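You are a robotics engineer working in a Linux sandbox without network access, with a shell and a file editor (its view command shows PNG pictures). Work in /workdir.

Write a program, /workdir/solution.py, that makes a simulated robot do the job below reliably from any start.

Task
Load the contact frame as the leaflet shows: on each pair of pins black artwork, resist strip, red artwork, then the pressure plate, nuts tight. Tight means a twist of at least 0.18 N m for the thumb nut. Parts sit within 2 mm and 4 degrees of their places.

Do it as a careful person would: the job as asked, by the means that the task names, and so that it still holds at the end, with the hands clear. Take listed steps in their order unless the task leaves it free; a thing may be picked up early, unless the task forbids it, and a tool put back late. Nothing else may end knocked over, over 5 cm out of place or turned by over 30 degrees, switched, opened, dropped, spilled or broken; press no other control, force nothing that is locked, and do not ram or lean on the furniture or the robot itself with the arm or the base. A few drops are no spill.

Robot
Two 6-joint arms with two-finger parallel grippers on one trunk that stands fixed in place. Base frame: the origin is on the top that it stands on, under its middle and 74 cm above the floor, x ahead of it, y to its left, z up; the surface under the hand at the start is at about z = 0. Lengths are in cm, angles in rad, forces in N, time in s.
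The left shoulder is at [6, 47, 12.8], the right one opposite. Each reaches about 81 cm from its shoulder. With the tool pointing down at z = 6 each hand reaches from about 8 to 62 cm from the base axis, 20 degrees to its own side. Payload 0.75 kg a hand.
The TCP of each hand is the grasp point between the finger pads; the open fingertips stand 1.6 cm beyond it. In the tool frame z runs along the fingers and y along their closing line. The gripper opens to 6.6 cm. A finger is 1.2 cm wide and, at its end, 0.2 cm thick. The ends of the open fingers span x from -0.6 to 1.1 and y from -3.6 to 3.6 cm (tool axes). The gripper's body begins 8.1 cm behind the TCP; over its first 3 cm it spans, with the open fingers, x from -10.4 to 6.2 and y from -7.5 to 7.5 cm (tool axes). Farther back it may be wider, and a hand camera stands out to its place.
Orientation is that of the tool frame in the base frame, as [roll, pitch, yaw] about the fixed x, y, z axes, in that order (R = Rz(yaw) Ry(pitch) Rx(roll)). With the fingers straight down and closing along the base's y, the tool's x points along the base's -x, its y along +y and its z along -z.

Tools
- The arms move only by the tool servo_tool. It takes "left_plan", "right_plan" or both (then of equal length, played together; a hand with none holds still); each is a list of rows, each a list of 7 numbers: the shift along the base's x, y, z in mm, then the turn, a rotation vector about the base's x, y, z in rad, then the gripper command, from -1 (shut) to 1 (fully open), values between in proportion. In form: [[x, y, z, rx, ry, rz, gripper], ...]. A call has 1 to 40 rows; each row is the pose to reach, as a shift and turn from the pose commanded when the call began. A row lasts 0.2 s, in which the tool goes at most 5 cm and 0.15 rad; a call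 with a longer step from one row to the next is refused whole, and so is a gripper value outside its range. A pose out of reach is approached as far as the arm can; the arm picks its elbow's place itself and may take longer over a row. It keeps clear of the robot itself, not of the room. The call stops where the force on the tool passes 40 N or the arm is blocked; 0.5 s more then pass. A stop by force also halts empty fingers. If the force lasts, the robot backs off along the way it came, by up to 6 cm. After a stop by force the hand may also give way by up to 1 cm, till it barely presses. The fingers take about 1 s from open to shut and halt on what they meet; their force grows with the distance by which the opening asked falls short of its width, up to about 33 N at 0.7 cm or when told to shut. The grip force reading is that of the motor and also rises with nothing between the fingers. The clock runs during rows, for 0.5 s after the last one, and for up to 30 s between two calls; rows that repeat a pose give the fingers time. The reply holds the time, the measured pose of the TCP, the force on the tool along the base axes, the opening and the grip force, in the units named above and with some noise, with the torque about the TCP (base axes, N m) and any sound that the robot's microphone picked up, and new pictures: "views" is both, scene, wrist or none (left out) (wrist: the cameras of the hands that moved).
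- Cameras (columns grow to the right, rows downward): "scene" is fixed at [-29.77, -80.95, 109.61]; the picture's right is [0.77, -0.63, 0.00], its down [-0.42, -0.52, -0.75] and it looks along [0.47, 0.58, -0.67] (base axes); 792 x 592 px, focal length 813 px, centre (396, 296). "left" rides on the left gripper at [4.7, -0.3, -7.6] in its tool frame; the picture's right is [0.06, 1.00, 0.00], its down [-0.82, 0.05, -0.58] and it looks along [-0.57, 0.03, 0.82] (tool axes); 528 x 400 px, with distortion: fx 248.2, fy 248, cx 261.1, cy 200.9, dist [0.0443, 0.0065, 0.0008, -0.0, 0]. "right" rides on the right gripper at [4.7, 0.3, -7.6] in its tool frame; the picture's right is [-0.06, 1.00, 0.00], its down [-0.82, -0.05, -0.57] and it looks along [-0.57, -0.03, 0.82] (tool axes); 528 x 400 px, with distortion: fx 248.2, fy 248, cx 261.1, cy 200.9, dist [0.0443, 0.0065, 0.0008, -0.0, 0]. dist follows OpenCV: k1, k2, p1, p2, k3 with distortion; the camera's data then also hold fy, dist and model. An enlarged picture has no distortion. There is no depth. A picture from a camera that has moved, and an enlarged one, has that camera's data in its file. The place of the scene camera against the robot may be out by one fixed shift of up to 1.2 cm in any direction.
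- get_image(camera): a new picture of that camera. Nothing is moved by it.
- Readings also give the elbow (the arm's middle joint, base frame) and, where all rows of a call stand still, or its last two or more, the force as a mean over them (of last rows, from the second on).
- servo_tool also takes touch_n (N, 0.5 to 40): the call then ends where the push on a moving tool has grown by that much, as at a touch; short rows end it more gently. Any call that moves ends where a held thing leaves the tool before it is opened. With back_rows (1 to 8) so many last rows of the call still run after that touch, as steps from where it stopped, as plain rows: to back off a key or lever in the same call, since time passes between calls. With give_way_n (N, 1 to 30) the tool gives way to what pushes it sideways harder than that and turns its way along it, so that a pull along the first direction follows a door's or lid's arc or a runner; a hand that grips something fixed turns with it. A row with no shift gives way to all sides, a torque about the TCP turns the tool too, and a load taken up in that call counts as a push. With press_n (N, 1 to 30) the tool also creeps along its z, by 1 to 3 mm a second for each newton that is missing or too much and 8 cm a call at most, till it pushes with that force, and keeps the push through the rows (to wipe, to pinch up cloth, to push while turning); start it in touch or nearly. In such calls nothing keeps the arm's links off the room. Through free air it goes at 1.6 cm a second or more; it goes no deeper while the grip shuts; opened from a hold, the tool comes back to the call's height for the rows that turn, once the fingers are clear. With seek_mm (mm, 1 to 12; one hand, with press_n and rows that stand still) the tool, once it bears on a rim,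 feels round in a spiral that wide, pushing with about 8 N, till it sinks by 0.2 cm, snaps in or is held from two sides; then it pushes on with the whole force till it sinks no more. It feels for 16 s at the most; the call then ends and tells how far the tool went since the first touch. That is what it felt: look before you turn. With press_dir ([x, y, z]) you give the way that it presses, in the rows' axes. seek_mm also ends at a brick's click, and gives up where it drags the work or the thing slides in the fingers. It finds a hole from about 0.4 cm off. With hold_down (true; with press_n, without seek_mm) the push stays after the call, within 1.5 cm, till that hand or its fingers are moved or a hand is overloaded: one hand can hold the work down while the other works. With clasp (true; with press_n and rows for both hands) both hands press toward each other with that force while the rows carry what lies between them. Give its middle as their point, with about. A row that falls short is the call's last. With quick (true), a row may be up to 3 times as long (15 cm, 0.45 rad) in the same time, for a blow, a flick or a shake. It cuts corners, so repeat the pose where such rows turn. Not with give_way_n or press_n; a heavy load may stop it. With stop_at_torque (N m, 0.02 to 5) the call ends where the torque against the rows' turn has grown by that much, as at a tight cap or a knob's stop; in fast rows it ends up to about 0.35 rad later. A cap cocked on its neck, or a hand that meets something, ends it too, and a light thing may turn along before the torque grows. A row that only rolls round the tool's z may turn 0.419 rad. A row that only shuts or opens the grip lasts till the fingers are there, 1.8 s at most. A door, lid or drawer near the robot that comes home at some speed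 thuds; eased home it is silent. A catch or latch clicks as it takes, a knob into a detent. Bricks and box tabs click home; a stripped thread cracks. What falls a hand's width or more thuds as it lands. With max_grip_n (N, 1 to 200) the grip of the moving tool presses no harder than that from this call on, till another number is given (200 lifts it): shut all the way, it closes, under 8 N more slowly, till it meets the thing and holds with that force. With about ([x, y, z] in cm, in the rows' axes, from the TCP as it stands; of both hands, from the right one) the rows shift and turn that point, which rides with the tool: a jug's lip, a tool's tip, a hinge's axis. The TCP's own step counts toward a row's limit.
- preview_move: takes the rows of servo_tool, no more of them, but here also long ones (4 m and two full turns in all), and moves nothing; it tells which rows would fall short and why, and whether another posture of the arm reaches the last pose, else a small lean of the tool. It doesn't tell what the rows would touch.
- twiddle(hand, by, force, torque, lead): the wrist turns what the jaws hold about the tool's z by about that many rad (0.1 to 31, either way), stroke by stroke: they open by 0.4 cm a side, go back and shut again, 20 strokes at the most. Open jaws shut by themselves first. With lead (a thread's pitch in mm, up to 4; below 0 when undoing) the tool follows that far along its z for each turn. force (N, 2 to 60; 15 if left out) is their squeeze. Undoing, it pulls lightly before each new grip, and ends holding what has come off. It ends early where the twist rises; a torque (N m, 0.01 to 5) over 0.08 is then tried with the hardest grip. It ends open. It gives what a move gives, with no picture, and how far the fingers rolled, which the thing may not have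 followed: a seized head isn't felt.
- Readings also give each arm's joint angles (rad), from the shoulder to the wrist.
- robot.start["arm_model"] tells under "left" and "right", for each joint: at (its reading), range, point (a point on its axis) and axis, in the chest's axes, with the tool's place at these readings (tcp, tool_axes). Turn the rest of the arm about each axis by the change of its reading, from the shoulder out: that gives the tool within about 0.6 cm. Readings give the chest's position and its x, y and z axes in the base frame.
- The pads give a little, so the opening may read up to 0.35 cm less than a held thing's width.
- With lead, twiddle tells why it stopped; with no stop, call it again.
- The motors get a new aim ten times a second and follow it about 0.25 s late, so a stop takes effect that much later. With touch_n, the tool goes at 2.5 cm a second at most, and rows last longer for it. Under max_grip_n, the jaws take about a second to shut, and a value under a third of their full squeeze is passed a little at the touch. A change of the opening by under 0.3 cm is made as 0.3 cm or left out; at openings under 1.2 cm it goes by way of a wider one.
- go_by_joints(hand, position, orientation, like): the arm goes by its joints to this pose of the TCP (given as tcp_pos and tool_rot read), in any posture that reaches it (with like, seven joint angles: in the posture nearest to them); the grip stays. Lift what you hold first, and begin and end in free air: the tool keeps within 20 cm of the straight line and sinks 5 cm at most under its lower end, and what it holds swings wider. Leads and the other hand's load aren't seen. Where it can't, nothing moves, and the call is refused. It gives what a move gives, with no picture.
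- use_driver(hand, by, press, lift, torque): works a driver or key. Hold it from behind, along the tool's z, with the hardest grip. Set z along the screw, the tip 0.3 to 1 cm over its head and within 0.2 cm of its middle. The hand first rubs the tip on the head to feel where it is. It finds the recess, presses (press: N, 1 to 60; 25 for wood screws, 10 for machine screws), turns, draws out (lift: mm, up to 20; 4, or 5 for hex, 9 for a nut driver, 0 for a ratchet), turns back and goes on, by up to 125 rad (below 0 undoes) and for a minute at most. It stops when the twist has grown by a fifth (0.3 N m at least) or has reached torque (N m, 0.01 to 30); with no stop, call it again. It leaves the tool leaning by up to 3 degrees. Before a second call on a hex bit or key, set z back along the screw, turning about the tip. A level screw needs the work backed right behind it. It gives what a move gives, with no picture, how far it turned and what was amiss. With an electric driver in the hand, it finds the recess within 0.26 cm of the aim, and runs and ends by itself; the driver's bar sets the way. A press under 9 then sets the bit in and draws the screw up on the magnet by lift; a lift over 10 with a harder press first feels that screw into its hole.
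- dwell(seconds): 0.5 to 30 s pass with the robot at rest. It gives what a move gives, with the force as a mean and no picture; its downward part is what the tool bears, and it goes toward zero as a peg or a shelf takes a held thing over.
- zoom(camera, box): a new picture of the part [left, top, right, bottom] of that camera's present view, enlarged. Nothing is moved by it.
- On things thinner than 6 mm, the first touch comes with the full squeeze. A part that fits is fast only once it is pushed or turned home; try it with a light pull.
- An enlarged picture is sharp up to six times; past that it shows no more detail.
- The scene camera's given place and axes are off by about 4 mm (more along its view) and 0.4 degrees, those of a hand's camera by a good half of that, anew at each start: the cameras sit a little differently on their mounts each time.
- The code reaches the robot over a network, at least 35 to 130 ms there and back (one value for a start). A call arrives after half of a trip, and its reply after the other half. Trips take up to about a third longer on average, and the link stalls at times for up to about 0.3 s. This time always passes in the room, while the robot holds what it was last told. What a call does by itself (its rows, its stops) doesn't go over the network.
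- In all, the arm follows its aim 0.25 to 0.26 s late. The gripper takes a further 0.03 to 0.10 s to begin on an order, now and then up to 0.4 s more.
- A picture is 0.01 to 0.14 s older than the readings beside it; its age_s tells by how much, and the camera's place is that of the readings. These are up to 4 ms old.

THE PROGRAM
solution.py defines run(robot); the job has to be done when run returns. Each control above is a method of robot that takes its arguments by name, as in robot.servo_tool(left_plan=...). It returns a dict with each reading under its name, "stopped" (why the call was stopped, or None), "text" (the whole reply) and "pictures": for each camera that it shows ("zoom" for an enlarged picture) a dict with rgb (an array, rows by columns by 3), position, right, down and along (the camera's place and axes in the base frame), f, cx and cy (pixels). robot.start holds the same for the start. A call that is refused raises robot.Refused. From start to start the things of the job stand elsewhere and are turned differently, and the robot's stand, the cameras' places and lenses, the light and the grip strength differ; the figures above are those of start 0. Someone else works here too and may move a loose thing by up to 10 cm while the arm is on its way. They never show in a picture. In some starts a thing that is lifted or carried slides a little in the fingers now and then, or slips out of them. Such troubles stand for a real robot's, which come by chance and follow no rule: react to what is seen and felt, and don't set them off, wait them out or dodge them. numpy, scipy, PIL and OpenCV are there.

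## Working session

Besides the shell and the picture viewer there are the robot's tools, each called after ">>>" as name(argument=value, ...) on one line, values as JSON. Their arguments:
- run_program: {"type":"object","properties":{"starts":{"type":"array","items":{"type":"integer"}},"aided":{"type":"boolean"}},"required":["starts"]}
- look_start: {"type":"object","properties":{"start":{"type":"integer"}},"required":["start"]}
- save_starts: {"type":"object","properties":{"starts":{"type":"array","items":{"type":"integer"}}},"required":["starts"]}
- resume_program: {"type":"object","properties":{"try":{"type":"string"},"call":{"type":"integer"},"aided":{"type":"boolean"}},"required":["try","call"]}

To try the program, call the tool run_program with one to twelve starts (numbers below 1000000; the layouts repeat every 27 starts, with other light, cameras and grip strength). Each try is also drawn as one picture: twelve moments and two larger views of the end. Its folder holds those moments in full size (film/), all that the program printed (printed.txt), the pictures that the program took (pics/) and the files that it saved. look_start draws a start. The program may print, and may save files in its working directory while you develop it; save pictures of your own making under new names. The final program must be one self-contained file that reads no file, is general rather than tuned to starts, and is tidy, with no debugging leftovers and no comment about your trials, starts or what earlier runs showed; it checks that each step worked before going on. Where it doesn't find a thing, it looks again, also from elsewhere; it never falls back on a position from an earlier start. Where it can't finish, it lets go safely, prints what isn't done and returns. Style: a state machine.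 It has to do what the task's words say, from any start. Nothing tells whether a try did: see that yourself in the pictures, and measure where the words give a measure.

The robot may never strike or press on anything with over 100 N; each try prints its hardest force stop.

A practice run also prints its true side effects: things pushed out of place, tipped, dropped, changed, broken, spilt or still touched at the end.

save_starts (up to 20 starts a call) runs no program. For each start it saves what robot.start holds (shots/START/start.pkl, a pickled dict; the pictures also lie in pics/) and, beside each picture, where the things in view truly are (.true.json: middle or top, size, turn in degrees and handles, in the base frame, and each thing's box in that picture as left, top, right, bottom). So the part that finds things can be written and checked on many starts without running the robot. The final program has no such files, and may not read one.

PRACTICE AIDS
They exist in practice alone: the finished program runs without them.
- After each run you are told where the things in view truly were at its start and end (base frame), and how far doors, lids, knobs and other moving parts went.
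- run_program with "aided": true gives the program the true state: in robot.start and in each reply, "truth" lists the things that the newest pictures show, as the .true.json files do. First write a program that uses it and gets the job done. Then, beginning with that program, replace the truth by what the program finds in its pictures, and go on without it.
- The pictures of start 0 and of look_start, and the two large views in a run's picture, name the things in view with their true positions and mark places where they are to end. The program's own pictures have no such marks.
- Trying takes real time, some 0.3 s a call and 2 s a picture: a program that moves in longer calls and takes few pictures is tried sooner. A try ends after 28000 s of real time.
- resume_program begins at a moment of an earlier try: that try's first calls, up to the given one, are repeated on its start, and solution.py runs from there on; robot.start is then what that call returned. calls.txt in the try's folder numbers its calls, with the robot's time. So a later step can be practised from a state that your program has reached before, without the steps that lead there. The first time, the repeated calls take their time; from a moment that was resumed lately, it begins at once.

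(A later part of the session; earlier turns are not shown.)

```bash
cd /workdir && wc -l src/*.py && cat mk.sh && cat src/70_job.py
```

```text
   81 src/10_geom.py
  286 src/20_edges.py
  125 src/30_shapes.py
  104 src/33_kinds.py
  142 src/35_search.py
  421 src/40_arm.py
  106 src/50_bench.py
  387 src/60_hand.py
  267 src/70_job.py
 1919 total
#!/bin/bash
# usage: mk.sh [dev tail files]
cd /workdir
python3 - "$@" <<'P'
import glob,sys
parts=[open(f).read().strip('\n') for f in sorted(glob.glob('src/*.py'))+sys.argv[1:]]
open('solution.py','w').write('\n\n\n'.join(parts)+'\n')
P
python3 -c "import ast;ast.parse(open('solution.py').read())" && wc -l solution.py
# ---------------------------------------------------------------------------
# The job, as a state machine
# ---------------------------------------------------------------------------


class State(Enum):
    START = auto()
    FIND_FRAME = auto()
    CALIBRATE = auto()
    SURVEY = auto()
    NEXT_STEP = auto()
    FIND_PART = auto()
    PICK = auto()
    DRAW_HOLDER = auto()
    PASS_ON = auto()
    PLACE = auto()
    CHECK = auto()
    SCREW = auto()
    INSPECT = auto()
    RECOVER = auto()
    GIVE_UP = auto()
    LEAVE = auto()
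    DONE = auto()


class Job:
    TROUBLES_PER_STEP = 10
    AWKWARD = 3.5   # the cost above which a grasp is left to the other hand

    def __init__(self, robot):
        self.robot, self.bench = robot, Bench()
        self.main, self.helper = (Hand(robot, side, self.bench) for side in ("left", "right"))
        self.hand = self.main           # the hand that is at work; the other one is parked
        self.seat = None                # the seat that is being filled
        self.part = None                # the loose part that is meant for it
        self.last_seen = None           # where a part that has gone missing was
        self.frame_known = False
        self.draws_left = 2             # how often the pin holder may still be drawn out by 2 cm
        first, second = self.bench.seats[-2:]
        # A nut tightened alone would tip the plate, so the first is only run down before the second is tight.
        self.screwing = [(first, 0.07), (second, None), (first, None), (second, None)]
        self.trouble, self.troubles = None, 0
        self.faults = []

    def run(self):
        state = State.START
        while state is not State.DONE:
            try:
                state = getattr(self, state.name.lower())()
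            except Exception as trouble:    # whatever it was, the hand has to get clear of the work
                print(f"{state.name}: {trouble}")
                self.trouble, self.troubles = trouble, self.troubles + 1
                state = {State.GIVE_UP: State.LEAVE, State.LEAVE: State.DONE}.get(state, State.RECOVER)
                if state is State.RECOVER and self.troubles > self.TROUBLES_PER_STEP:
                    state = State.GIVE_UP
        self.report()

    # ----- helpers

    def use(self, hand):
        if hand is not self.hand:
            self.hand.park()
            self.hand = hand
        return hand

    def from_shoulder(self, thing):
        return norm((thing.at - self.main.chain.shoulder)[:2])

    def scene_view(self):
        view = View(self.robot.get_image(camera="scene")["pictures"]["scene"])
        return view, view.read_pose

    def take_stock(self, view, camera, doubt=0.0):
        """Notes whatever a view shows of the things that are lacking."""
        bench = self.bench
        overhead = Overhead(view, camera, bench.frame.at, 40, askew=self.troubles > 0)
        for thing in [thing for kind in bench.lacking() for thing in overhead.things(kind)]:
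            thing.spread += doubt
            bench.note(thing)

    def search(self, kinds, near, looks):
        """Looks over the bench, from near a place outward, till none of these kinds is lacking."""
        for k, sight in enumerate(self.use(self.main).lookouts(near, self.bench.frame.at, looks)):
            self.take_stock(*sight)
            if k % 6 == 5:
                self.take_stock(*self.scene_view(), doubt=1.0)
            if not set(kinds) & set(self.bench.lacking()):
                break

    # ----- states

    def start(self):
        self.helper.park()
        self.main.park()
        return State.FIND_FRAME

    def find_frame(self):
        frame, middle = self.bench.frame, np.array([32.0, 0.0, 0.0])
        near = frame.at if self.main.calibrated else middle + (0, 15, 0)
        views = self.use(self.main).lookouts(near, middle, 3)
        for view, camera in views if self.main.calibrated else chain([self.scene_view()], views):
            fits = Overhead(view, camera, middle, 42).find(frame, shown=0.3 if self.hand.load else 0.5)
            if fits:
                frame.T = at_rest(FRAME, camera, fits[0])
                self.frame_known = True
                return State.NEXT_STEP if self.main.calibrated else State.CALIBRATE
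        raise Trouble("the contact frame is nowhere to be seen")

    def calibrate(self):
        self.main.calibrate(self.bench.frame, 10, leans=(-25, -8, 10, 28))
        return State.SURVEY

    def survey(self):
        """Looks for everything once, beginning with the far side, where the leaflet stands in the hand's way."""
        middle = self.bench.frame.at
        for view in self.main.views_of(middle + (20, 0, 0), 32, (15, 30), headings=[np.pi]):
            self.take_stock(view, self.main.camera)
        self.search(self.bench.lacking(), middle, 1)
        return State.NEXT_STEP

    def next_step(self):
        self.main.variety = self.helper.variety = 0.4 * max(self.troubles - 1, 0)
        if self.hand.load:
            return State.PLACE if self.hand is self.main else State.PASS_ON
        self.seat = next((seat for seat in self.bench.seats if not seat.filled), None)
        if self.seat:
            return State.FIND_PART
        return State.SCREW if self.screwing else State.INSPECT

    def find_part(self):
        kind = self.seat.kind
        if self.last_seen is not None or not self.bench.loose(kind):
            self.search([kind], self.bench.frame.at if self.last_seen is None else self.last_seen, 3)
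            self.last_seen = None
            if self.seat.tried and kind in self.bench.lacking():
                return State.CHECK
        if not self.bench.loose(kind):
            raise Trouble(f"no {kind.name} is to be seen")
        self.part = min(self.bench.loose(PIN), key=self.from_shoulder) if kind is PIN else self.bench.loose(kind)[0]
        return State.PICK

    def pick(self):
        """The main hand takes the part; where that is awkward or impossible, the helper does."""
        part, hand = self.part, self.use(self.main)
        grasp = hand.first_allowed(hand.grasps(part))
        cramped = part.kind is PIN and self.from_shoulder(part) < 16 and (grasp is None or self.troubles)
        if cramped and self.draws_left and len(self.bench.loose(PIN)) > 1:
            return State.DRAW_HOLDER
        if grasp is None or grasp.cost > self.AWKWARD:
            other = next(iter(self.helper.grasps(part)), None)
            if other and (grasp is None or other.cost + 1 < grasp.cost):
                hand = self.use(self.helper)
                if not hand.calibrated:
                    hand.calibrate(part, 7, leans=(-8, 10, 28))
                grasp = hand.first_allowed(hand.grasps(part))
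        if grasp is None:
            raise Trouble(f"the {part.kind.name} at {part.at.round(1)} cannot be reached")
        self.use(hand).pick(part, grasp.meaning)
        self.part = None
        return State.NEXT_STEP

    def draw_holder(self):
        """Draws the holder away from the arm's own base by another pin, to make room round the one that is wanted."""
        hand, bench = self.main, self.bench
        way = 2 * unit((self.part.at - hand.chain.shoulder) * (1, 1, 0))
        self.draws_left -= 1
        for pin in sorted(bench.loose(PIN), key=lambda pin: norm(pin.at - self.part.at))[1:]:
            grasp = hand.first_allowed(hand.grasps(pin))
            if grasp:
                hand.drag(pin, grasp.meaning, way)
                break
        self.last_seen, self.part, self.troubles = self.part.at * (1, 1, 0), None, 0
        bench.things = [thing for thing in bench.things if thing.kind not in (PIN, HOLDER)]
        return State.NEXT_STEP

    def pass_on(self):
        """The helper lays its load where the main hand can take it with ease."""
        kind = self.helper.load.kind
        for T in self.bench.free_places(kind, self.helper.tool[:3, 3]):
            choice = self.helper.best_turn(T, 0.5)
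            if choice and choice.cost < self.AWKWARD and any(
                    grasp.cost < self.AWKWARD - 1 for grasp in self.main.grasps(Thing(kind, T))):
                self.helper.set_down(T @ choice.meaning)
                self.troubles += 1
                return State.NEXT_STEP
        raise Trouble(f"there is no place to pass the {kind.name} on")

    def place(self):
        self.main.insert(self.seat)
        return State.CHECK

    def check(self):
        """Looks whether the part has come to sit in its place; in doubt, also from other sides."""
        seat, hand = self.seat, self.main
        place = self.bench.seated(seat).at
        rest = seat.let_go if seat.kind is NUT else 0.0
        seat.tried = True
        if not any(hand.sees_seated(seat, rest, view) for view in chain([hand.see()], hand.views_of_seat(seat))):
            self.last_seen = place if self.last_seen is None else self.last_seen
            raise Trouble(f"the {seat.kind.name} is not in its place")
        seat.filled, self.last_seen, self.troubles = True, None, 0
        return State.NEXT_STEP

    def screw(self):
        self.main.sight_frame()
        self.main.screw(*self.screwing[0])
        self.screwing.pop(0)
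        self.troubles = 0
        return State.NEXT_STEP

    def inspect(self):
        """A last look at the plate and at both nuts on it."""
        hand = self.main
        hand.sight_frame()
        for seat in self.bench.seats[-3:]:
            if not any(hand.sees_seated(seat, 0.0, view) for view in hand.views_of_seat(seat)):
                self.faults.append(f"the {seat.kind.name} is not seen seated at the end")
        return State.LEAVE

    def recover(self):
        """Gets the hand clear, and drops every belief that the trouble has put in doubt."""
        hand, trouble, at_seat = self.hand, self.trouble, False
        hand.call("dwell", seconds=1.0)
        if hand.load and not hand.holds(hand.load.kind):
            self.last_seen, hand.load = (hand.tool @ hand.load.T)[:3, 3] * (1, 1, 0), None
            at_seat = hand is self.main and norm((self.bench.seated(self.seat).at - self.last_seen)[:2]) < 2
        if not hand.load and hand.grip == -1:
            hand.set_fingers(min(hand.opening + 1.5, FULL_OPENING))
        if apply(hand.tool, FINGERTIP)[2] < TRAVEL_HEIGHT - 3:
            hand.go(hand.lifted(hand.tool, 3), touching=True)
        if self.part:
            self.last_seen = self.part.at * (1, 1, 0)
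            self.bench.forget(self.part)
            self.part = None
        if isinstance(trouble, NotSeen) and trouble.thing is self.bench.frame:
            self.frame_known = False
        if not self.frame_known:
            return State.FIND_FRAME
        if not self.main.calibrated:
            return State.CALIBRATE
        return State.CHECK if at_seat else State.NEXT_STEP

    def give_up(self):
        hand = self.hand
        if hand.load:
            for T in self.bench.free_places(hand.load.kind, hand.tool[:3, 3]):
                choice = hand.best_turn(T, 0.5)
                if choice:
                    hand.set_down(T @ choice.meaning)
                    break
        return State.LEAVE

    def leave(self):
        self.hand.park()
        return State.DONE

    def report(self):
        seats = self.bench.seats
        left = [f"a {seat.kind.name} is not in its place" for seat in seats if not seat.filled]
        left += [f"a thumb nut was felt to hold only {seat.twist:.2f} N m"
                 for seat in seats[-2:] if seat.filled and seat.twist < TIGHT_TWIST]
        left = list(dict.fromkeys(left + self.faults))
        print("Not done: " + "; ".join(left) + "." if left else "The contact frame is loaded and its nuts are tight.")


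def run(robot):
    Job(robot).run()
```

```bash
cd /workdir && cat src/60_hand.py
```

```text
# ---------------------------------------------------------------------------
# What a hand can do at the bench
# ---------------------------------------------------------------------------

NUT_IN_HAND = np.array([0.05, 0.0, 1.62])   # the point of the fingers that a nut is turned about
STROKE = 2.65                               # the wrist rolls from this angle to its opposite
SEATING_TWIST, TIGHT_TWIST = 0.12, 0.18     # N m
AMPLE_TWIST, MOST_TWIST = 0.24, 0.48        # what is aimed at, and what is not to be passed
TWIST_DOUBT = 0.05                          # what the wrist's friction may add to a reading


@dataclass
class Choice:
    """A pose that the hand could take, with its cost and what it stands for."""
    cost: float
    T: np.ndarray
    meaning: object = None


class Hand(Arm):
    def __init__(self, robot, side, bench):
        super().__init__(robot, side)
        self.bench = bench
        self.load = None    # the thing that it holds, with its pose in tool axes
        self.variety = 0.0  # how far it strays from the cheapest pose, so as not to repeat what has failed
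        self.random = np.random.default_rng(0)

    @property
    def calibrated(self):
        return len(self.calibration.sightings) >= 5

    def park(self):
        self.travel(fingertips_at(np.r_[self.chain.shoulder[:2] + (26, 0), 22], 0.0))

    # ----- choosing poses

    def rated(self, choices, opening, but=None):
        """The choices that the arm can reach and leave again, the cheapest first."""
        rated = []
        for choice in choices:
            postures = [self.posture(T) for T in (choice.T, shift(z=3) @ choice.T)]
            if all(q is not None for q in postures) and self.posture(self.raised(choice.T)) is not None:
                cost = choice.cost + self.variety * self.random.random() + max(map(self.chain.strain, postures))
                cost += self.bench.crowding(choice.T, opening, but) if cost < np.inf else 0.0
                cost += 3 * sum(norm(pose_gap(choice.T, T) / (3, 3, 3, 0.3, 0.3, 0.6)) < 1 for T in self.shunned)
                rated += [Choice(cost, choice.T, choice.meaning)] if cost < np.inf else []
        return sorted(rated, key=lambda choice: choice.cost)

    def first_allowed(self, choices):
        return next((choice for choice in choices[:50] if self.may_travel(choice.T)), None)

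    def grasps(self, part):
        """Ways to take a part; each stands for the tool's pose in the part's axes."""
        kind, choices = part.kind, []
        for (rank, (back, lean)), tilt, angle in product(enumerate(kind.holds), kind.tilts, kind.turns):
            over = turn(Z_AXIS, angle) @ shift(-back)
            drop = kind.width / 2 * np.sin(abs(tilt) * DEG)
            room = (part.T @ over)[2, 3]
            if not tilt or room > 1:
                hold = (over @ shift(z=max(kind.tips - drop, -room)) @ turn(X_AXIS, tilt * DEG)
                        @ fingertips_at(np.zeros(3), 0.0, lean * DEG))
                choices.append(Choice(0.6 * rank + abs(tilt) / 8, part.T @ hold, hold))
        return self.rated(choices, kind.opening, part)

    def viewpoints(self, point, distances, leans, headings=ANY_WAY[::2]):
        """Poses from which the camera has a point in view, at these distances and leans (degrees)."""
        return self.rated([Choice(abs(lean - 15) / 15, self.view_pose(point, distance, heading, lean * DEG))
                           for distance, lean, heading in product(distances, leans, headings)], FULL_OPENING)

    # ----- seeing

    def see(self):
        return self.mask_load(self.look())

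    def mask_load(self, view):
        view.blockers = [solid.placed(inv(self.calibration.mount)) for solid in self.load.solids] if self.load else []
        return view

    def fit(self, view, thing, T, freedom, reach):
        """Fits a thing expected at T in the camera, with an enlarged picture if it is small."""
        views = [view]
        if thing.kind.round:
            views.append(self.zoom(view, apply(T, thing.shape.edges(inv(T)[:3, 3]).at)))
        starts = [shift(1.5 * reach * x, 1.5 * reach * y) for x, y in product((-1, 0, 1), repeat=2) if x or y]
        return best_fit(views, thing.shape, T, freedom, reach, starts if freedom[0] >= reach else [])

    def sight(self, thing, freedom, reach, view=None, support=0.55):
        """Checks that a thing is about where it is believed to be, and returns the fit."""
        kind, view = thing.kind, view or self.see()
        fit = self.fit(view, thing, inv(self.camera) @ thing.T, freedom, reach)
        plain = fit.support > 0.8 or kind.round or kind is FRAME
        if not (fit.confirms(0.02 if kind is FRAME else 0.15, support)
                and (plain or colour_of(view, thing.shape, fit.T) is kind.colour)):
            raise NotSeen(thing)
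        return fit

    def track(self, part, closeness=1.0):
        """Corrects the pose of a loose part; closeness scales how far off it may be."""
        fit = self.sight(part, closeness * np.array(part.kind.play), 0.15 + 0.55 * closeness, support=0.6)
        part.T = at_rest(part.kind, self.camera, fit)

    def views_of(self, point, distance, leans, count=1, headings=ANY_WAY[::2]):
        """Goes to so many views of a point, each from another side, and yields them."""
        choices = self.viewpoints(point, (distance,), leans, headings)
        for _ in range(count):
            choice = self.first_allowed(choices)
            if choice is None:
                return
            choices = [other for other in choices if abs(wrap(yaw_of(other.T) - yaw_of(choice.T))) > 1.3]
            self.grip = self.grip if self.load else 1.0
            self.travel(choice.T)
            yield self.see()

    def lookouts(self, near, area, looks):
        """Goes to high views, first so many of a place and then of the area round it, and yields them."""
        grid = [area + (x, y, 0) for x, y in product((-17, 0, 17), (-24, 0, 24))]
        grid = sorted((point for point in grid if norm(point - near) > 5), key=lambda point: norm(point - near))
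        for point, count in [(near, looks)] + [(point, 1) for point in grid] + [(point, 3) for point in grid]:
            for view in self.views_of(point, 32, (15, 30, -5, -25), count):
                yield view, self.camera

    def track_frame(self, view, play, reach):
        """Corrects the pose of the frame, which lies flat but may have slid by about play."""
        frame = self.bench.frame
        frame.T = flat_pose(*frame.at[:2], 0.0, yaw_of(frame.T))
        frame.T = self.camera @ self.sight(frame, (play, play, 0.04, 0.0015, 0.0015, play / 12), reach, view).T

    def sight_frame(self):
        """Corrects the frame's pose from a view above it."""
        self.track_frame(next(self.views_of(self.bench.frame.at + 3 * Z_AXIS, 22, (15, 0)), None), 0.7, 0.7)

    def views_of_seat(self, seat):
        """Views of a seat from several sides; a small part's height shows only at a slant."""
        distance, leans = (17, (-5, -15)) if seat.kind.round else (22 if seat.kind is PLATE else 17, (15, 0))
        return self.views_of(self.bench.seated(seat).at + Z_AXIS, distance, leans, 3)

    def sees_seated(self, seat, rest, view):
        """Whether a view shows the seat's part in its place, or no more than rest above it."""
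        part, kind = self.bench.seated(seat), seat.kind
        freedom = (0.05, 0.05, 0.3, 0.02, 0.02, 0.001) if kind.round else (0.3, 0.3, 0.3, 0.02, 0.03, 0.05)
        try:
            fit = self.sight(Thing(kind, shift(z=rest) @ part.T, part.shape), freedom, 0.4, view, kind.support - 0.17)
        except NotSeen:
            return False
        if kind is RESIST and is_partly_dark(view, part.shape, fit.T):   # these are the black artwork's edges
            return False
        found = self.camera @ fit.T
        gaps = apply(found, kind.marks) - apply(part.T, kind.marks)
        return bool(np.abs(gaps[:, :2]).max() < 0.25 and tilt_of(found) < 6 * DEG
                    and -0.4 < gaps[:, 2].max() < rest + 0.35)

    def calibrate(self, thing, count, leans):
        """Learns the arm's true kinematics from views of a thing, each chosen to teach the most."""
        model, aim = self.calibration, thing.at + 2 * Z_AXIS
        choices = self.viewpoints(aim, (16, 22, 30), leans)
        for _ in range(count + 4):
            if len(model.sightings) >= count:
                break
            for choice in choices:
                expected = inv(choice.T @ model.mount) @ thing.T
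                choice.meaning = (-model.gain(self.posture(choice.T), expected) if model.sightings
                                  else choice.cost - norm(expected[:3, 3]))
            choice = self.first_allowed(sorted(choices, key=lambda choice: choice.meaning))
            if choice is None:
                break
            self.travel(choice.T)
            self.learn_from(thing)
            choices = [other for other in choices if other is not choice and self.posture(other.T) is not None]
        if not self.calibrated:
            raise NotSeen(thing)

    def learn_from(self, thing):
        view, T = self.see(), inv(self.camera) @ thing.T
        doubt = self.calibration.doubt(self.q, T)[:3].max()
        if doubt > 0.15:
            fits = Overhead(view, self.camera, thing.at, thing.kind.size + 2 + 3 * doubt).find(thing, shown=0.3)
            T = min((fit.T for fit in fits), key=lambda found: norm((found - T)[:3, 3]), default=T)
        fit = self.fit(view, thing, T, (2, 2, 2, 0.15, 0.15, 1), 0.5)
        if fit.confirms(0.3):
            self.calibration.learn(self.q, fit, thing.T)

    # ----- taking and putting

    def holds(self, kind):
        return -0.45 < self.opening - kind.width < 0.45

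    def take_hold(self, part, hold):
        """Shuts the fingers on a part, with the tool at pose hold in the part's axes. Returns its pose in tool axes."""
        kind = part.kind
        over = kind.height - kind.tips + 0.8
        self.grip = 2 * kind.opening / FULL_OPENING - 1
        self.travel(self.raised(shift(z=over) @ part.T @ hold))
        self.track(part)
        self.go(shift(z=over) @ part.T @ hold)
        self.track(part, 0.25)
        grasp = part.T @ hold
        grazes = apply(grasp, hand_outline(kind.opening)[0])[:, 2].min() < 0.2
        self.settle(shift(z=over - 0.4) @ grasp, sideways=0.15, vertical=0.5)
        self.settle(grasp, sideways=0.15, vertical=0.2, touching=grazes)
        in_hand = inv(self.tool) @ part.T
        in_hand[1, 3] = 0.0
        self.set_fingers(0, kind.force)
        if not self.holds(kind):
            raise Trouble(f"the fingers closed to {self.opening} cm on the {kind.name}")
        self.bench.forget(part)
        return in_hand

    def pick(self, part, hold):
        """Takes a part and lifts it clear."""
        self.load = Thing(part.kind, self.take_hold(part, hold), HeldPin() if part.kind is PIN else None)
        if part.at[2] == Berth.top:
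            self.bench.note(Thing(BERTH, shift(z=-Berth.top) @ part.T))
        for height in (0.6, 1.6, 3.0):
            self.go(shift(z=height) @ part.T @ hold, touching=height < 2)
        self.measure(0.4)

    def drag(self, part, hold, way):
        """Takes hold of a part, slides it this way with whatever it stands in, and lets go."""
        self.take_hold(part, hold)
        self.go(pose(way) @ self.tool, touching=True)
        self.set_fingers(part.kind.opening)
        self.go(self.lifted(self.tool, 3))

    def measure(self, reach=0.3):
        """Finds how the load sits between the fingers, and returns the picture."""
        load, view = self.load, self.look()
        if not self.holds(load.kind):
            raise Trouble(f"the {load.kind.name} has left the fingers")
        T = inv(self.calibration.mount) @ load.T
        views = [copy.copy(view)]
        freedom = (0.2, 0.1, 0.1, 0.03, 0.06, 0.03)
        if load.kind.round:
            views.append(self.zoom(view, apply(T, load.shape.edges(inv(T)[:3, 3]).at)))
            freedom = (0.1, 0.1, 0.04, 0.04, 0.04, 0.001)
            for each in views:
                each.free = np.ones_like(each.free)
        pads = inv(load.T) @ shift(z=1.2)
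        slips = [pads @ shift(x, 0, z) @ turn(Y_AXIS, angle * DEG) @ inv(pads)
                 for x, z, angle in product((-0.5, 0, 0.5), (0, 0.5), (-12, -5, 0, 5, 12))]
        fit = best_fit(views, load.shape, T, freedom, reach, slips, sure=0.58 if load.kind is PIN else 0.8)
        if fit.support < 0.45:
            raise Trouble(f"the {load.kind.name} is not seen between the fingers")
        load.T = self.calibration.mount @ fit.T
        return self.mask_load(view)

    def best_turn(self, T, height):
        """The cheapest of the equivalent turns with which the load can be brought to a height over T."""
        kind = self.load.kind
        turns = [turn(Z_AXIS, angle) for angle in kind.turns]
        choices = [Choice(0.0, T @ shift(z=height) @ each @ inv(self.load.T), each) for each in turns]
        return self.first_allowed(self.rated(choices, kind.width + 1.2))

    def release(self):
        self.set_fingers(self.load.kind.width + 1.2)
        self.load = None
        self.go(self.lifted(self.tool, 3))

    def set_down(self, T):
        """Lays the load on the bench at pose T."""
        def goal(height):
            return shift(z=height) @ T @ inv(self.load.T)
        kind, low = self.load.kind, max(0.08, 0.08 - apply(inv(self.load.T), FINGERTIP)[2])
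        self.travel(goal(low + 2))
        self.measure()
        self.settle(goal(low + 0.8), sideways=0.2, vertical=0.2)
        self.dip(1.0, FINGERTIP)
        self.release()
        self.bench.note(Thing(kind, T))

    def insert(self, seat):
        """Brings the load onto its hole, pins or studs, and lets go only once it has gone in."""
        frame, load, kind = self.bench.frame, self.load, seat.kind
        choice = self.best_turn(frame.T @ shift(*seat.at), seat.let_go)
        if choice is None:
            raise Trouble(f"the {kind.name} cannot be brought to its place as it is held")

        def goal(height):
            return frame.T @ shift(*seat.at) @ shift(z=height) @ choice.meaning @ inv(load.T)

        def height_over_entry():
            marks = apply(load.T, kind.marks)
            return (apply(self.tool, marks) - apply(goal(seat.entry), marks))[:, 2]

        self.travel(goal(seat.entry + 6))
        self.track_frame(self.measure(), 0.3, 0.5)
        bearing = self.random.uniform(0, 2 * np.pi)
        for attempt in range(6):
            self.go(goal(seat.entry + 0.7), touching=attempt > 0)
            self.track_frame(self.measure(), 0.05, 0.25)
            marks = apply(load.T, kind.marks)
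            middle = marks.mean(0)
            slope = self.dip_slope(middle)
            aside = rot(Z_AXIS * (bearing + 2.4 * attempt)) @ X_AXIS * 0.04 * max(attempt - 1, 0)
            lead = pose(0.22 * slope / slope[2] * (1, 1, 0) + aside)
            self.settle(lead @ goal(seat.entry + 0.2), marks, 0.07, 0.1)
            self.dip(height_over_entry().mean() + (0.8 if kind.round else 0.55), middle)
            if height_over_entry().max() > -0.35:
                self.dip(height_over_entry().mean() + 0.8, middle, wiggle=0.05)
            if not kind.round:
                self.measure()
            if height_over_entry().max() < -0.25:
                break
        else:
            raise Trouble(f"the {kind.name} does not go into its place")
        height = seat.entry + height_over_entry().mean()
        while height > seat.let_go + 0.01:
            height = max(height - 0.6, seat.let_go)
            self.go(goal(height), touching=True)
        self.release()

    # ----- screwing

    def over_nut(self, nut, height=0.0, roll=None):
        """The upright tool pose that grips a nut, at the wrist's present roll or at this one."""
        def upright(heading):
            R = hand_axes(heading)
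            return pose(nut.at + (0, 0, NUT.tips + height) - R @ NUT_IN_HAND, R)
        if roll is None:
            return upright(yaw_of(self.tool) + np.pi)
        q = self.posture(upright(0.0))
        if q is None:
            raise Trouble(f"the thumb nut at {nut.at.round(1)} cannot be reached from above")
        return upright((roll - q[5]) * self.chain.forward(q)[1][5, 2])

    def knurl(self, view, nut):
        """How the ribs of the gripped nut are turned against the hand, up to a whole number of ribs."""
        angles = np.arange(8 * Nut.ribs) * np.pi / 4 / Nut.ribs
        rim = np.c_[1.26 * np.cos(angles), 1.26 * np.sin(angles), np.full(len(angles), Nut.top)]
        close = self.zoom(view, apply(nut.T, rim))
        close.free[:] = 1
        nut.T = fit_shape([close], nut.shape, nut.T, (0.1, 0.1, 0.1, 0.005, 0.005, 0.001), 0.25).T
        green = close.sample(close.pixels(apply(nut.T, rim))[None])[0, :, 1]
        return np.angle(green @ np.exp(1j * Nut.ribs * angles)) / Nut.ribs

    def tighten(self, nut):
        """Turns the gripped nut on in short steps for as long as it resists.

        Returns the greatest twist felt once it is very tight or the fingers have slid round on it, else None.
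        """
        view, held, rib = self.see(), Thing(NUT, inv(self.camera) @ nut.T), 2 * np.pi / Nut.ribs
        phase, slid, twists_felt, width = self.knurl(view, held), 0.0, [], self.opening
        lowest = self.tool[2, 3] - 0.12
        while len(twists_felt) < 3 or (max(twists_felt[-3:]) > SEATING_TWIST and self.q[5] > -1):
            self.roll(self.q[5] - 0.4 * rib, press=self.tool[2, 3] > lowest)
            twists_felt.append(self.twist)
            before, phase = phase, self.knurl(view, held)
            slid += wrap(phase - before - 0.2 * rib, rib) + 0.2 * rib
            nut.T = self.camera @ held.T
            if slid > 1.1 * rib or self.opening < width - 0.1 or self.twist > MOST_TWIST:
                return max(twists_felt)
        return None

    def screw(self, seat, gap_left=None):
        """Turns a nut down, stroke by stroke, till about this gap is left under it, or till it is tight."""
        nut = self.bench.seated(seat)
        nut.T = shift(z=seat.let_go / 2) @ nut.T
        self.grip = 2 * NUT.opening / FULL_OPENING - 1
        self.travel(self.over_nut(nut, 3.0, STROKE))
        nut.T = self.camera @ self.sight(nut, (0.5, 0.5, 0.4, 0.005, 0.005, 0.001), 0.6).T
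        self.go(self.over_nut(nut))
        twists_felt = []
        for _ in range(24):
            self.roll(STROKE)
            nut.T = self.camera @ self.sight(nut, (0.3, 0.3, 0.15, 0.005, 0.005, 0.001), 0.5).T
            gap = nut.at[2] - seat.at[2]
            to_go = np.inf if gap_left is None else 2 * np.pi * (gap - gap_left) / Nut.pitch
            if to_go < 2:
                break
            self.settle(self.over_nut(nut), (NUT_IN_HAND,), 0.07, 0.15)
            self.set_fingers(0, 200)
            if not self.holds(NUT):
                raise Trouble("the fingers missed the nut")
            twist = self.tighten(nut) if gap_left is None and gap < 0.2 else None
            if twist is None:
                self.roll(max(self.q[5] - to_go, -STROKE), press=True, stop_at_torque=SEATING_TWIST)
                if not self.holds(NUT):
                    raise Trouble("the fingers slid off the nut")
                nut.T[:2, 3] = apply(self.tool, NUT_IN_HAND)[:2]
            else:
                twists_felt.append(twist - TWIST_DOUBT)
                seat.twist = max(twists_felt)
            self.set_fingers(NUT.opening)
            if twists_felt and (seat.twist > AMPLE_TWIST or len(twists_felt) == 3):
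                break
        else:
            raise Trouble("the nut does not come tight")
        self.go(shift(z=3) @ self.tool)
```

```bash
cd /workdir && cat src/50_bench.py src/33_kinds.py
```

```text
# ---------------------------------------------------------------------------
# What is known about the bench
# ---------------------------------------------------------------------------


def hand_outline(opening):
    """Points on the fingers and on the gripper's body, in tool axes."""
    fingers = [(x, side * (opening / 2 + out), z) for side in (-1, 1)
               for z, out, xs in ((1.62, 0.3, (-0.3, 1.0)), (0.3, 0.8, (-0.5, 1.3)),
                                  (-1.0, 1.4, (-0.7, 1.7)), (-4.0, 2.7, (-1.2, 2.6))) for x in xs]
    body = [(x, side * y, z) for side in (-1, 1)
            for x, y, z in ((2.5, 7.5, -8.1), (-2.5, 7.5, -8.1), (2.5, 4, -8.1), (-2.5, 4, -8.1), (6.2, 2.3, -7.6),
                            (-6.5, 2.5, -8.1), (-10.4, 2.5, -8.1), (-10.4, 0, -8.1), (-10.4, 2.5, -13))]
    return np.array(fingers), np.array(body)


def finger_gaps(points, opening):
    """Roughly how far each point (tool axes) is from the room that the fingers need to shut from this opening."""
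    x, out, back = points[:, 0], np.abs(points[:, 1]) - opening / 2, 1.62 - points[:, 2]
    sides = np.array([np.maximum(-0.3 - 0.16 * back - x, x - 1.0 - 0.28 * back),
                      np.maximum(-0.8 - out, 0.92 * (out - 0.3 - 0.42 * back)), -back])
    return np.linalg.norm(np.maximum(sides, 0), axis=0) + np.minimum(sides.max(0), 0)


class Bench:
    """The frame with its seats, and the things round it."""
    ROBOT = ([rod((0, 0), 5.5, (0, 7)), rod((0, 0), 2.5, (0, 60))]
             + [rod((6, y), radius, (0, top)) for y in (-47, 47) for radius, top in ((9, 1), (6, 9))])

    def __init__(self):
        self.seats = seats_in_order()
        self.frame = Thing(FRAME, np.eye(4), Frame(self.seats))
        self.things = []

    def seated(self, seat):
        """The seat's part as it is meant to sit."""
        return Thing(seat.kind, self.frame.T @ shift(*seat.at), seat.shape)

    def loose(self, kind):
        """The known things of a kind, the nearest to the frame first."""
        things = [thing for thing in self.things if thing.kind is kind]
        return sorted(things, key=lambda thing: norm(thing.at - self.frame.at))

    def lacking(self):
        """The kinds of which fewer are known than the empty seats call for."""
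        needs = [LEAFLET] + [seat.kind for seat in self.seats if not seat.filled]
        return [kind for kind in dict.fromkeys(needs) if len(self.loose(kind)) < needs.count(kind)]

    def is_mistaken(self, thing):
        """Whether a find is really a part already seated, a bare bed, the holder or a picture on the leaflet."""
        if thing.at[2] < Frame.base / 2 and Frame.body[0].distance(apply(inv(self.frame.T), [thing.at]))[0] < 0.01 \
                and thing.kind.round:
            return True
        if thing.kind is BLACK and any(norm((holder.at - thing.at)[:2]) < 3 for holder in self.loose(HOLDER)):
            return True
        reach = 0.25 * thing.kind.size + 1.2
        for seat in self.seats:
            lookalike = seat.kind is thing.kind if seat.filled else (seat.kind, thing.kind) == (BLACK, RESIST)
            if lookalike and norm((self.seated(seat).at - thing.at)[:2]) < reach:
                return True
        places = [apply(inv(leaflet.T), thing.at) for leaflet in self.loose(LEAFLET)]
        return thing.kind is not LEAFLET and any(x > 0 and abs(y) < 21 + x / 2 for x, y, _ in places)

    def note(self, thing):
        """Keeps a find, unless the same thing has been seen better before."""
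        twins = [other for other in self.loose(thing.kind)
                 if norm((other.at - thing.at)[:2]) < 0.5 * thing.kind.size + 1.5]
        if all(thing.spread <= twin.spread for twin in twins):
            self.things = [other for other in self.things + [thing] if other not in twins and not self.is_mistaken(other)]

    def forget(self, thing):
        self.things = [other for other in self.things if other is not thing]

    def solids(self, but=None):
        return [solid for thing in self.things + [self.frame] if thing is not but for solid in thing.solids]

    def gaps(self, points, but=None):
        """How far each point is from the nearest known thing."""
        return np.min([solid.distance(points) for solid in self.solids(but) + self.ROBOT], axis=0)

    def crowding(self, T, opening, but=None):
        """A cost that grows as a hand at T comes near to things; infinite where it would hit one."""
        fingers, body = (apply(T, points) for points in hand_outline(opening))
        gaps = self.gaps(np.vstack([fingers, body]), but)
        finger_gap, body_gap = gaps[:len(fingers)].min(), min(gaps[len(fingers):].min(), body[:, 2].min())
        for post in (solid for solid in self.solids(but) if solid.round):
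            axis = apply(inv(T) @ post.T, np.outer(np.linspace(-1, 1, 7), post.half[2] * Z_AXIS))
            finger_gap = min(finger_gap, finger_gaps(axis, opening).min() - post.half[0] - 0.1)
        if finger_gap < -0.3 or body_gap < 1.0:
            return np.inf
        return 2 * max(0, 1 - finger_gap / 0.8) ** 2 + 4 * max(0, 1 - body_gap / 3) ** 2

    def free_places(self, kind, near):
        """Where a part could be laid: a strip on an empty berth, else any part on bare bench, the nearest first."""
        outline = kind.shape.edges(1000 * Z_AXIS).at[::4] * (1, 1, 0)
        if Berth.top in kind.rests:
            for berth in self.loose(BERTH):
                if all(thing.kind is BERTH or norm((thing.at - berth.at)[:2]) > 6.5 for thing in self.things):
                    yield shift(z=Berth.top) @ berth.T
        spots = [self.frame.at[:2] + offset for offset in product(range(-16, 21, 2), range(-32, 33, 2))]
        for spot, yaw in product(sorted(spots, key=lambda spot: norm(spot - near[:2])),
                                 (0.0,) if kind.round else (np.pi / 2, 0.0)):
            T = flat_pose(*spot, 0.0, yaw)
            points = apply(T, outline)
            if points[:, 0].min() > 14 and self.gaps(points + 0.4 * Z_AXIS).min() > 2.5:
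                yield T
# ---------------------------------------------------------------------------
# The kinds of thing, how each is found and taken, and where it goes on the frame
# ---------------------------------------------------------------------------

TWO_WAYS = (0.0, np.pi)
ANY_WAY = tuple(np.arange(24) * np.pi / 12)
FULL_OPENING = 6.6


@dataclass(eq=False)
class Kind:
    name: str
    shape: object
    size: float                 # from its middle to its farthest edge
    colour: tuple = None
    levels: tuple = ()          # heights above the bench at which its edges are sought
    swing: float = np.pi / 2    # how far it is turned either way in that search
    match: float = 0.5          # the least share of its edges that a find must match
    support: float = 0.78       # the least share that must be confirmed once it is fitted
    rests: tuple = (0.0,)       # heights at which it may lie, the likeliest first
    play: tuple = (1, 1, 1, 0.06, 0.06, 0.3)    # how far off it may be at a first look
    height: float = 0.0
    marks: tuple = ((0, 0, 0),)     # the points that have to meet their holes, pins or studs
    turns: tuple = TWO_WAYS     # turns about its upright that leave it the same
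    holds: tuple = ()           # ways to take it, best first: cm off its middle, degrees of lean
    tilts: tuple = (0,)         # degrees by which the hand may also lean sideways on it
    tips: float = 0.0           # height on the part to which the fingertips go
    width: float = 0.0          # what the fingers close on
    opening: float = FULL_OPENING
    force: float = 200.0

    @property
    def round(self):
        return self.turns is ANY_WAY


def strip_kind(name, colour, shape, support):
    return Kind(name, shape, 7.2, colour, levels=(1.0,), support=support, rests=(Berth.top, 0.0), height=shape.top,
                marks=tuple((x, 0, 0) for x in shape.holes), tips=-0.4, width=5.0, force=15.0,
                holds=((2, 20), (2, 30), (-2, 20), (-2, 30), (-5.2, 30), (-5.2, 36)), tilts=(0, -8, 8))


BLACK = strip_kind("black artwork", DARK, Strip(DARK, 0.3, (6.7, 2.45), 0.55), 0.78)
RESIST = strip_kind("resist strip", BRIGHT, Strip(EITHER, 0.2, (6.75, 2.5), 0.45), 0.88)
RED_FILM = strip_kind("red artwork", RED, Strip(RED, 0.3, (6.7, 2.45), 0.55), 0.78)
PIN = Kind("register pin", Pin(1.0), Pin.radius, BRIGHT, rests=(Holder.sockets[0][2],),
           play=(1, 1, 0.05, 0.005, 0.005, 0.001), height=Pin.length, turns=ANY_WAY,
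           holds=((0, 12), (0, 22), (0, 0), (0, 32)), tips=1.6, width=0.8, opening=2.8)
PLATE = Kind("pressure plate", Plate(), 12.5, DARK, levels=(0.0, Plate.top), height=Plate.handle_top,
             marks=tuple((0, y, 0) for y in Frame.studs),
             holds=((0, 15), (0, 25), (0, 0)), tips=1.3, width=1.4, opening=4.0)
NUT = Kind("thumb nut", Nut(), Nut.radius, BRIGHT, levels=(Nut.top,), swing=0.0, match=0.72,
           play=(1, 1, 1, 0.02, 0.02, 0.001), height=Nut.top, turns=ANY_WAY,
           holds=((0.1, 0), (0.1, 15), (0.1, 28), (0.1, -20), (0.1, -35)), tips=0.5, width=2.55, opening=4.8, force=20.0)
FRAME = Kind("contact frame", Frame(), 14.4, BRIGHT, levels=(Frame.base, Frame.top), support=0.7)
HOLDER = Kind("pin holder", Holder(), 7.9, DARK, levels=(0.0, Holder.top), match=0.7)
LEAFLET = Kind("leaflet", Leaflet(), 21.0, BRIGHT, levels=(0.3,), swing=0.5, match=0.6, support=0.85,
               play=(1, 3, 0.1, 0.01, 0.01, 0.3))
BERTH = Kind("strip rack", Berth(), 5.0)


@dataclass(eq=False)
class Thing:
    kind: Kind
    T: np.ndarray
    shape: object = None
    spread: float = 0.0     # how uncertain its place was when it was found

    def __post_init__(self):
        self.shape = self.shape or self.kind.shape

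    @property
    def at(self):
        return self.T[:3, 3]

    @property
    def solids(self):
        return [solid.placed(self.T) for solid in self.shape.solids]


@dataclass(eq=False)
class Seat:
    """A part's place in the frame's axes."""
    kind: Kind
    at: tuple
    entry: float    # how far above that place it first meets its hole, pins or studs
    let_go: float   # how far above that place the fingers open
    tried: bool = False     # whether a part has been let go over it
    filled: bool = False
    twist: float = 0.0  # what a nut on it has been felt to withstand, in N m

    def __post_init__(self):
        self.shape = Pin(self.entry) if self.kind is PIN else self.kind.shape


def seats_in_order():
    pin_top, level = Frame.sockets[0][2] + Pin.length, Frame.top
    seats = [Seat(PIN, at, Frame.top - at[2], 0.15) for at in Frame.sockets]
    for kind in (BLACK, RESIST, RED_FILM):
        seats += [Seat(kind, (0, y, level), pin_top - level, 0.7) for y in Frame.beds]
        level += kind.height
    seats.append(Seat(PLATE, (0, 0, level), Frame.stud_top - level, 0.0))
    level += Plate.top
    return seats + [Seat(NUT, (0, y, level), Frame.stud_top - level, 0.6) for y in Frame.studs]
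```

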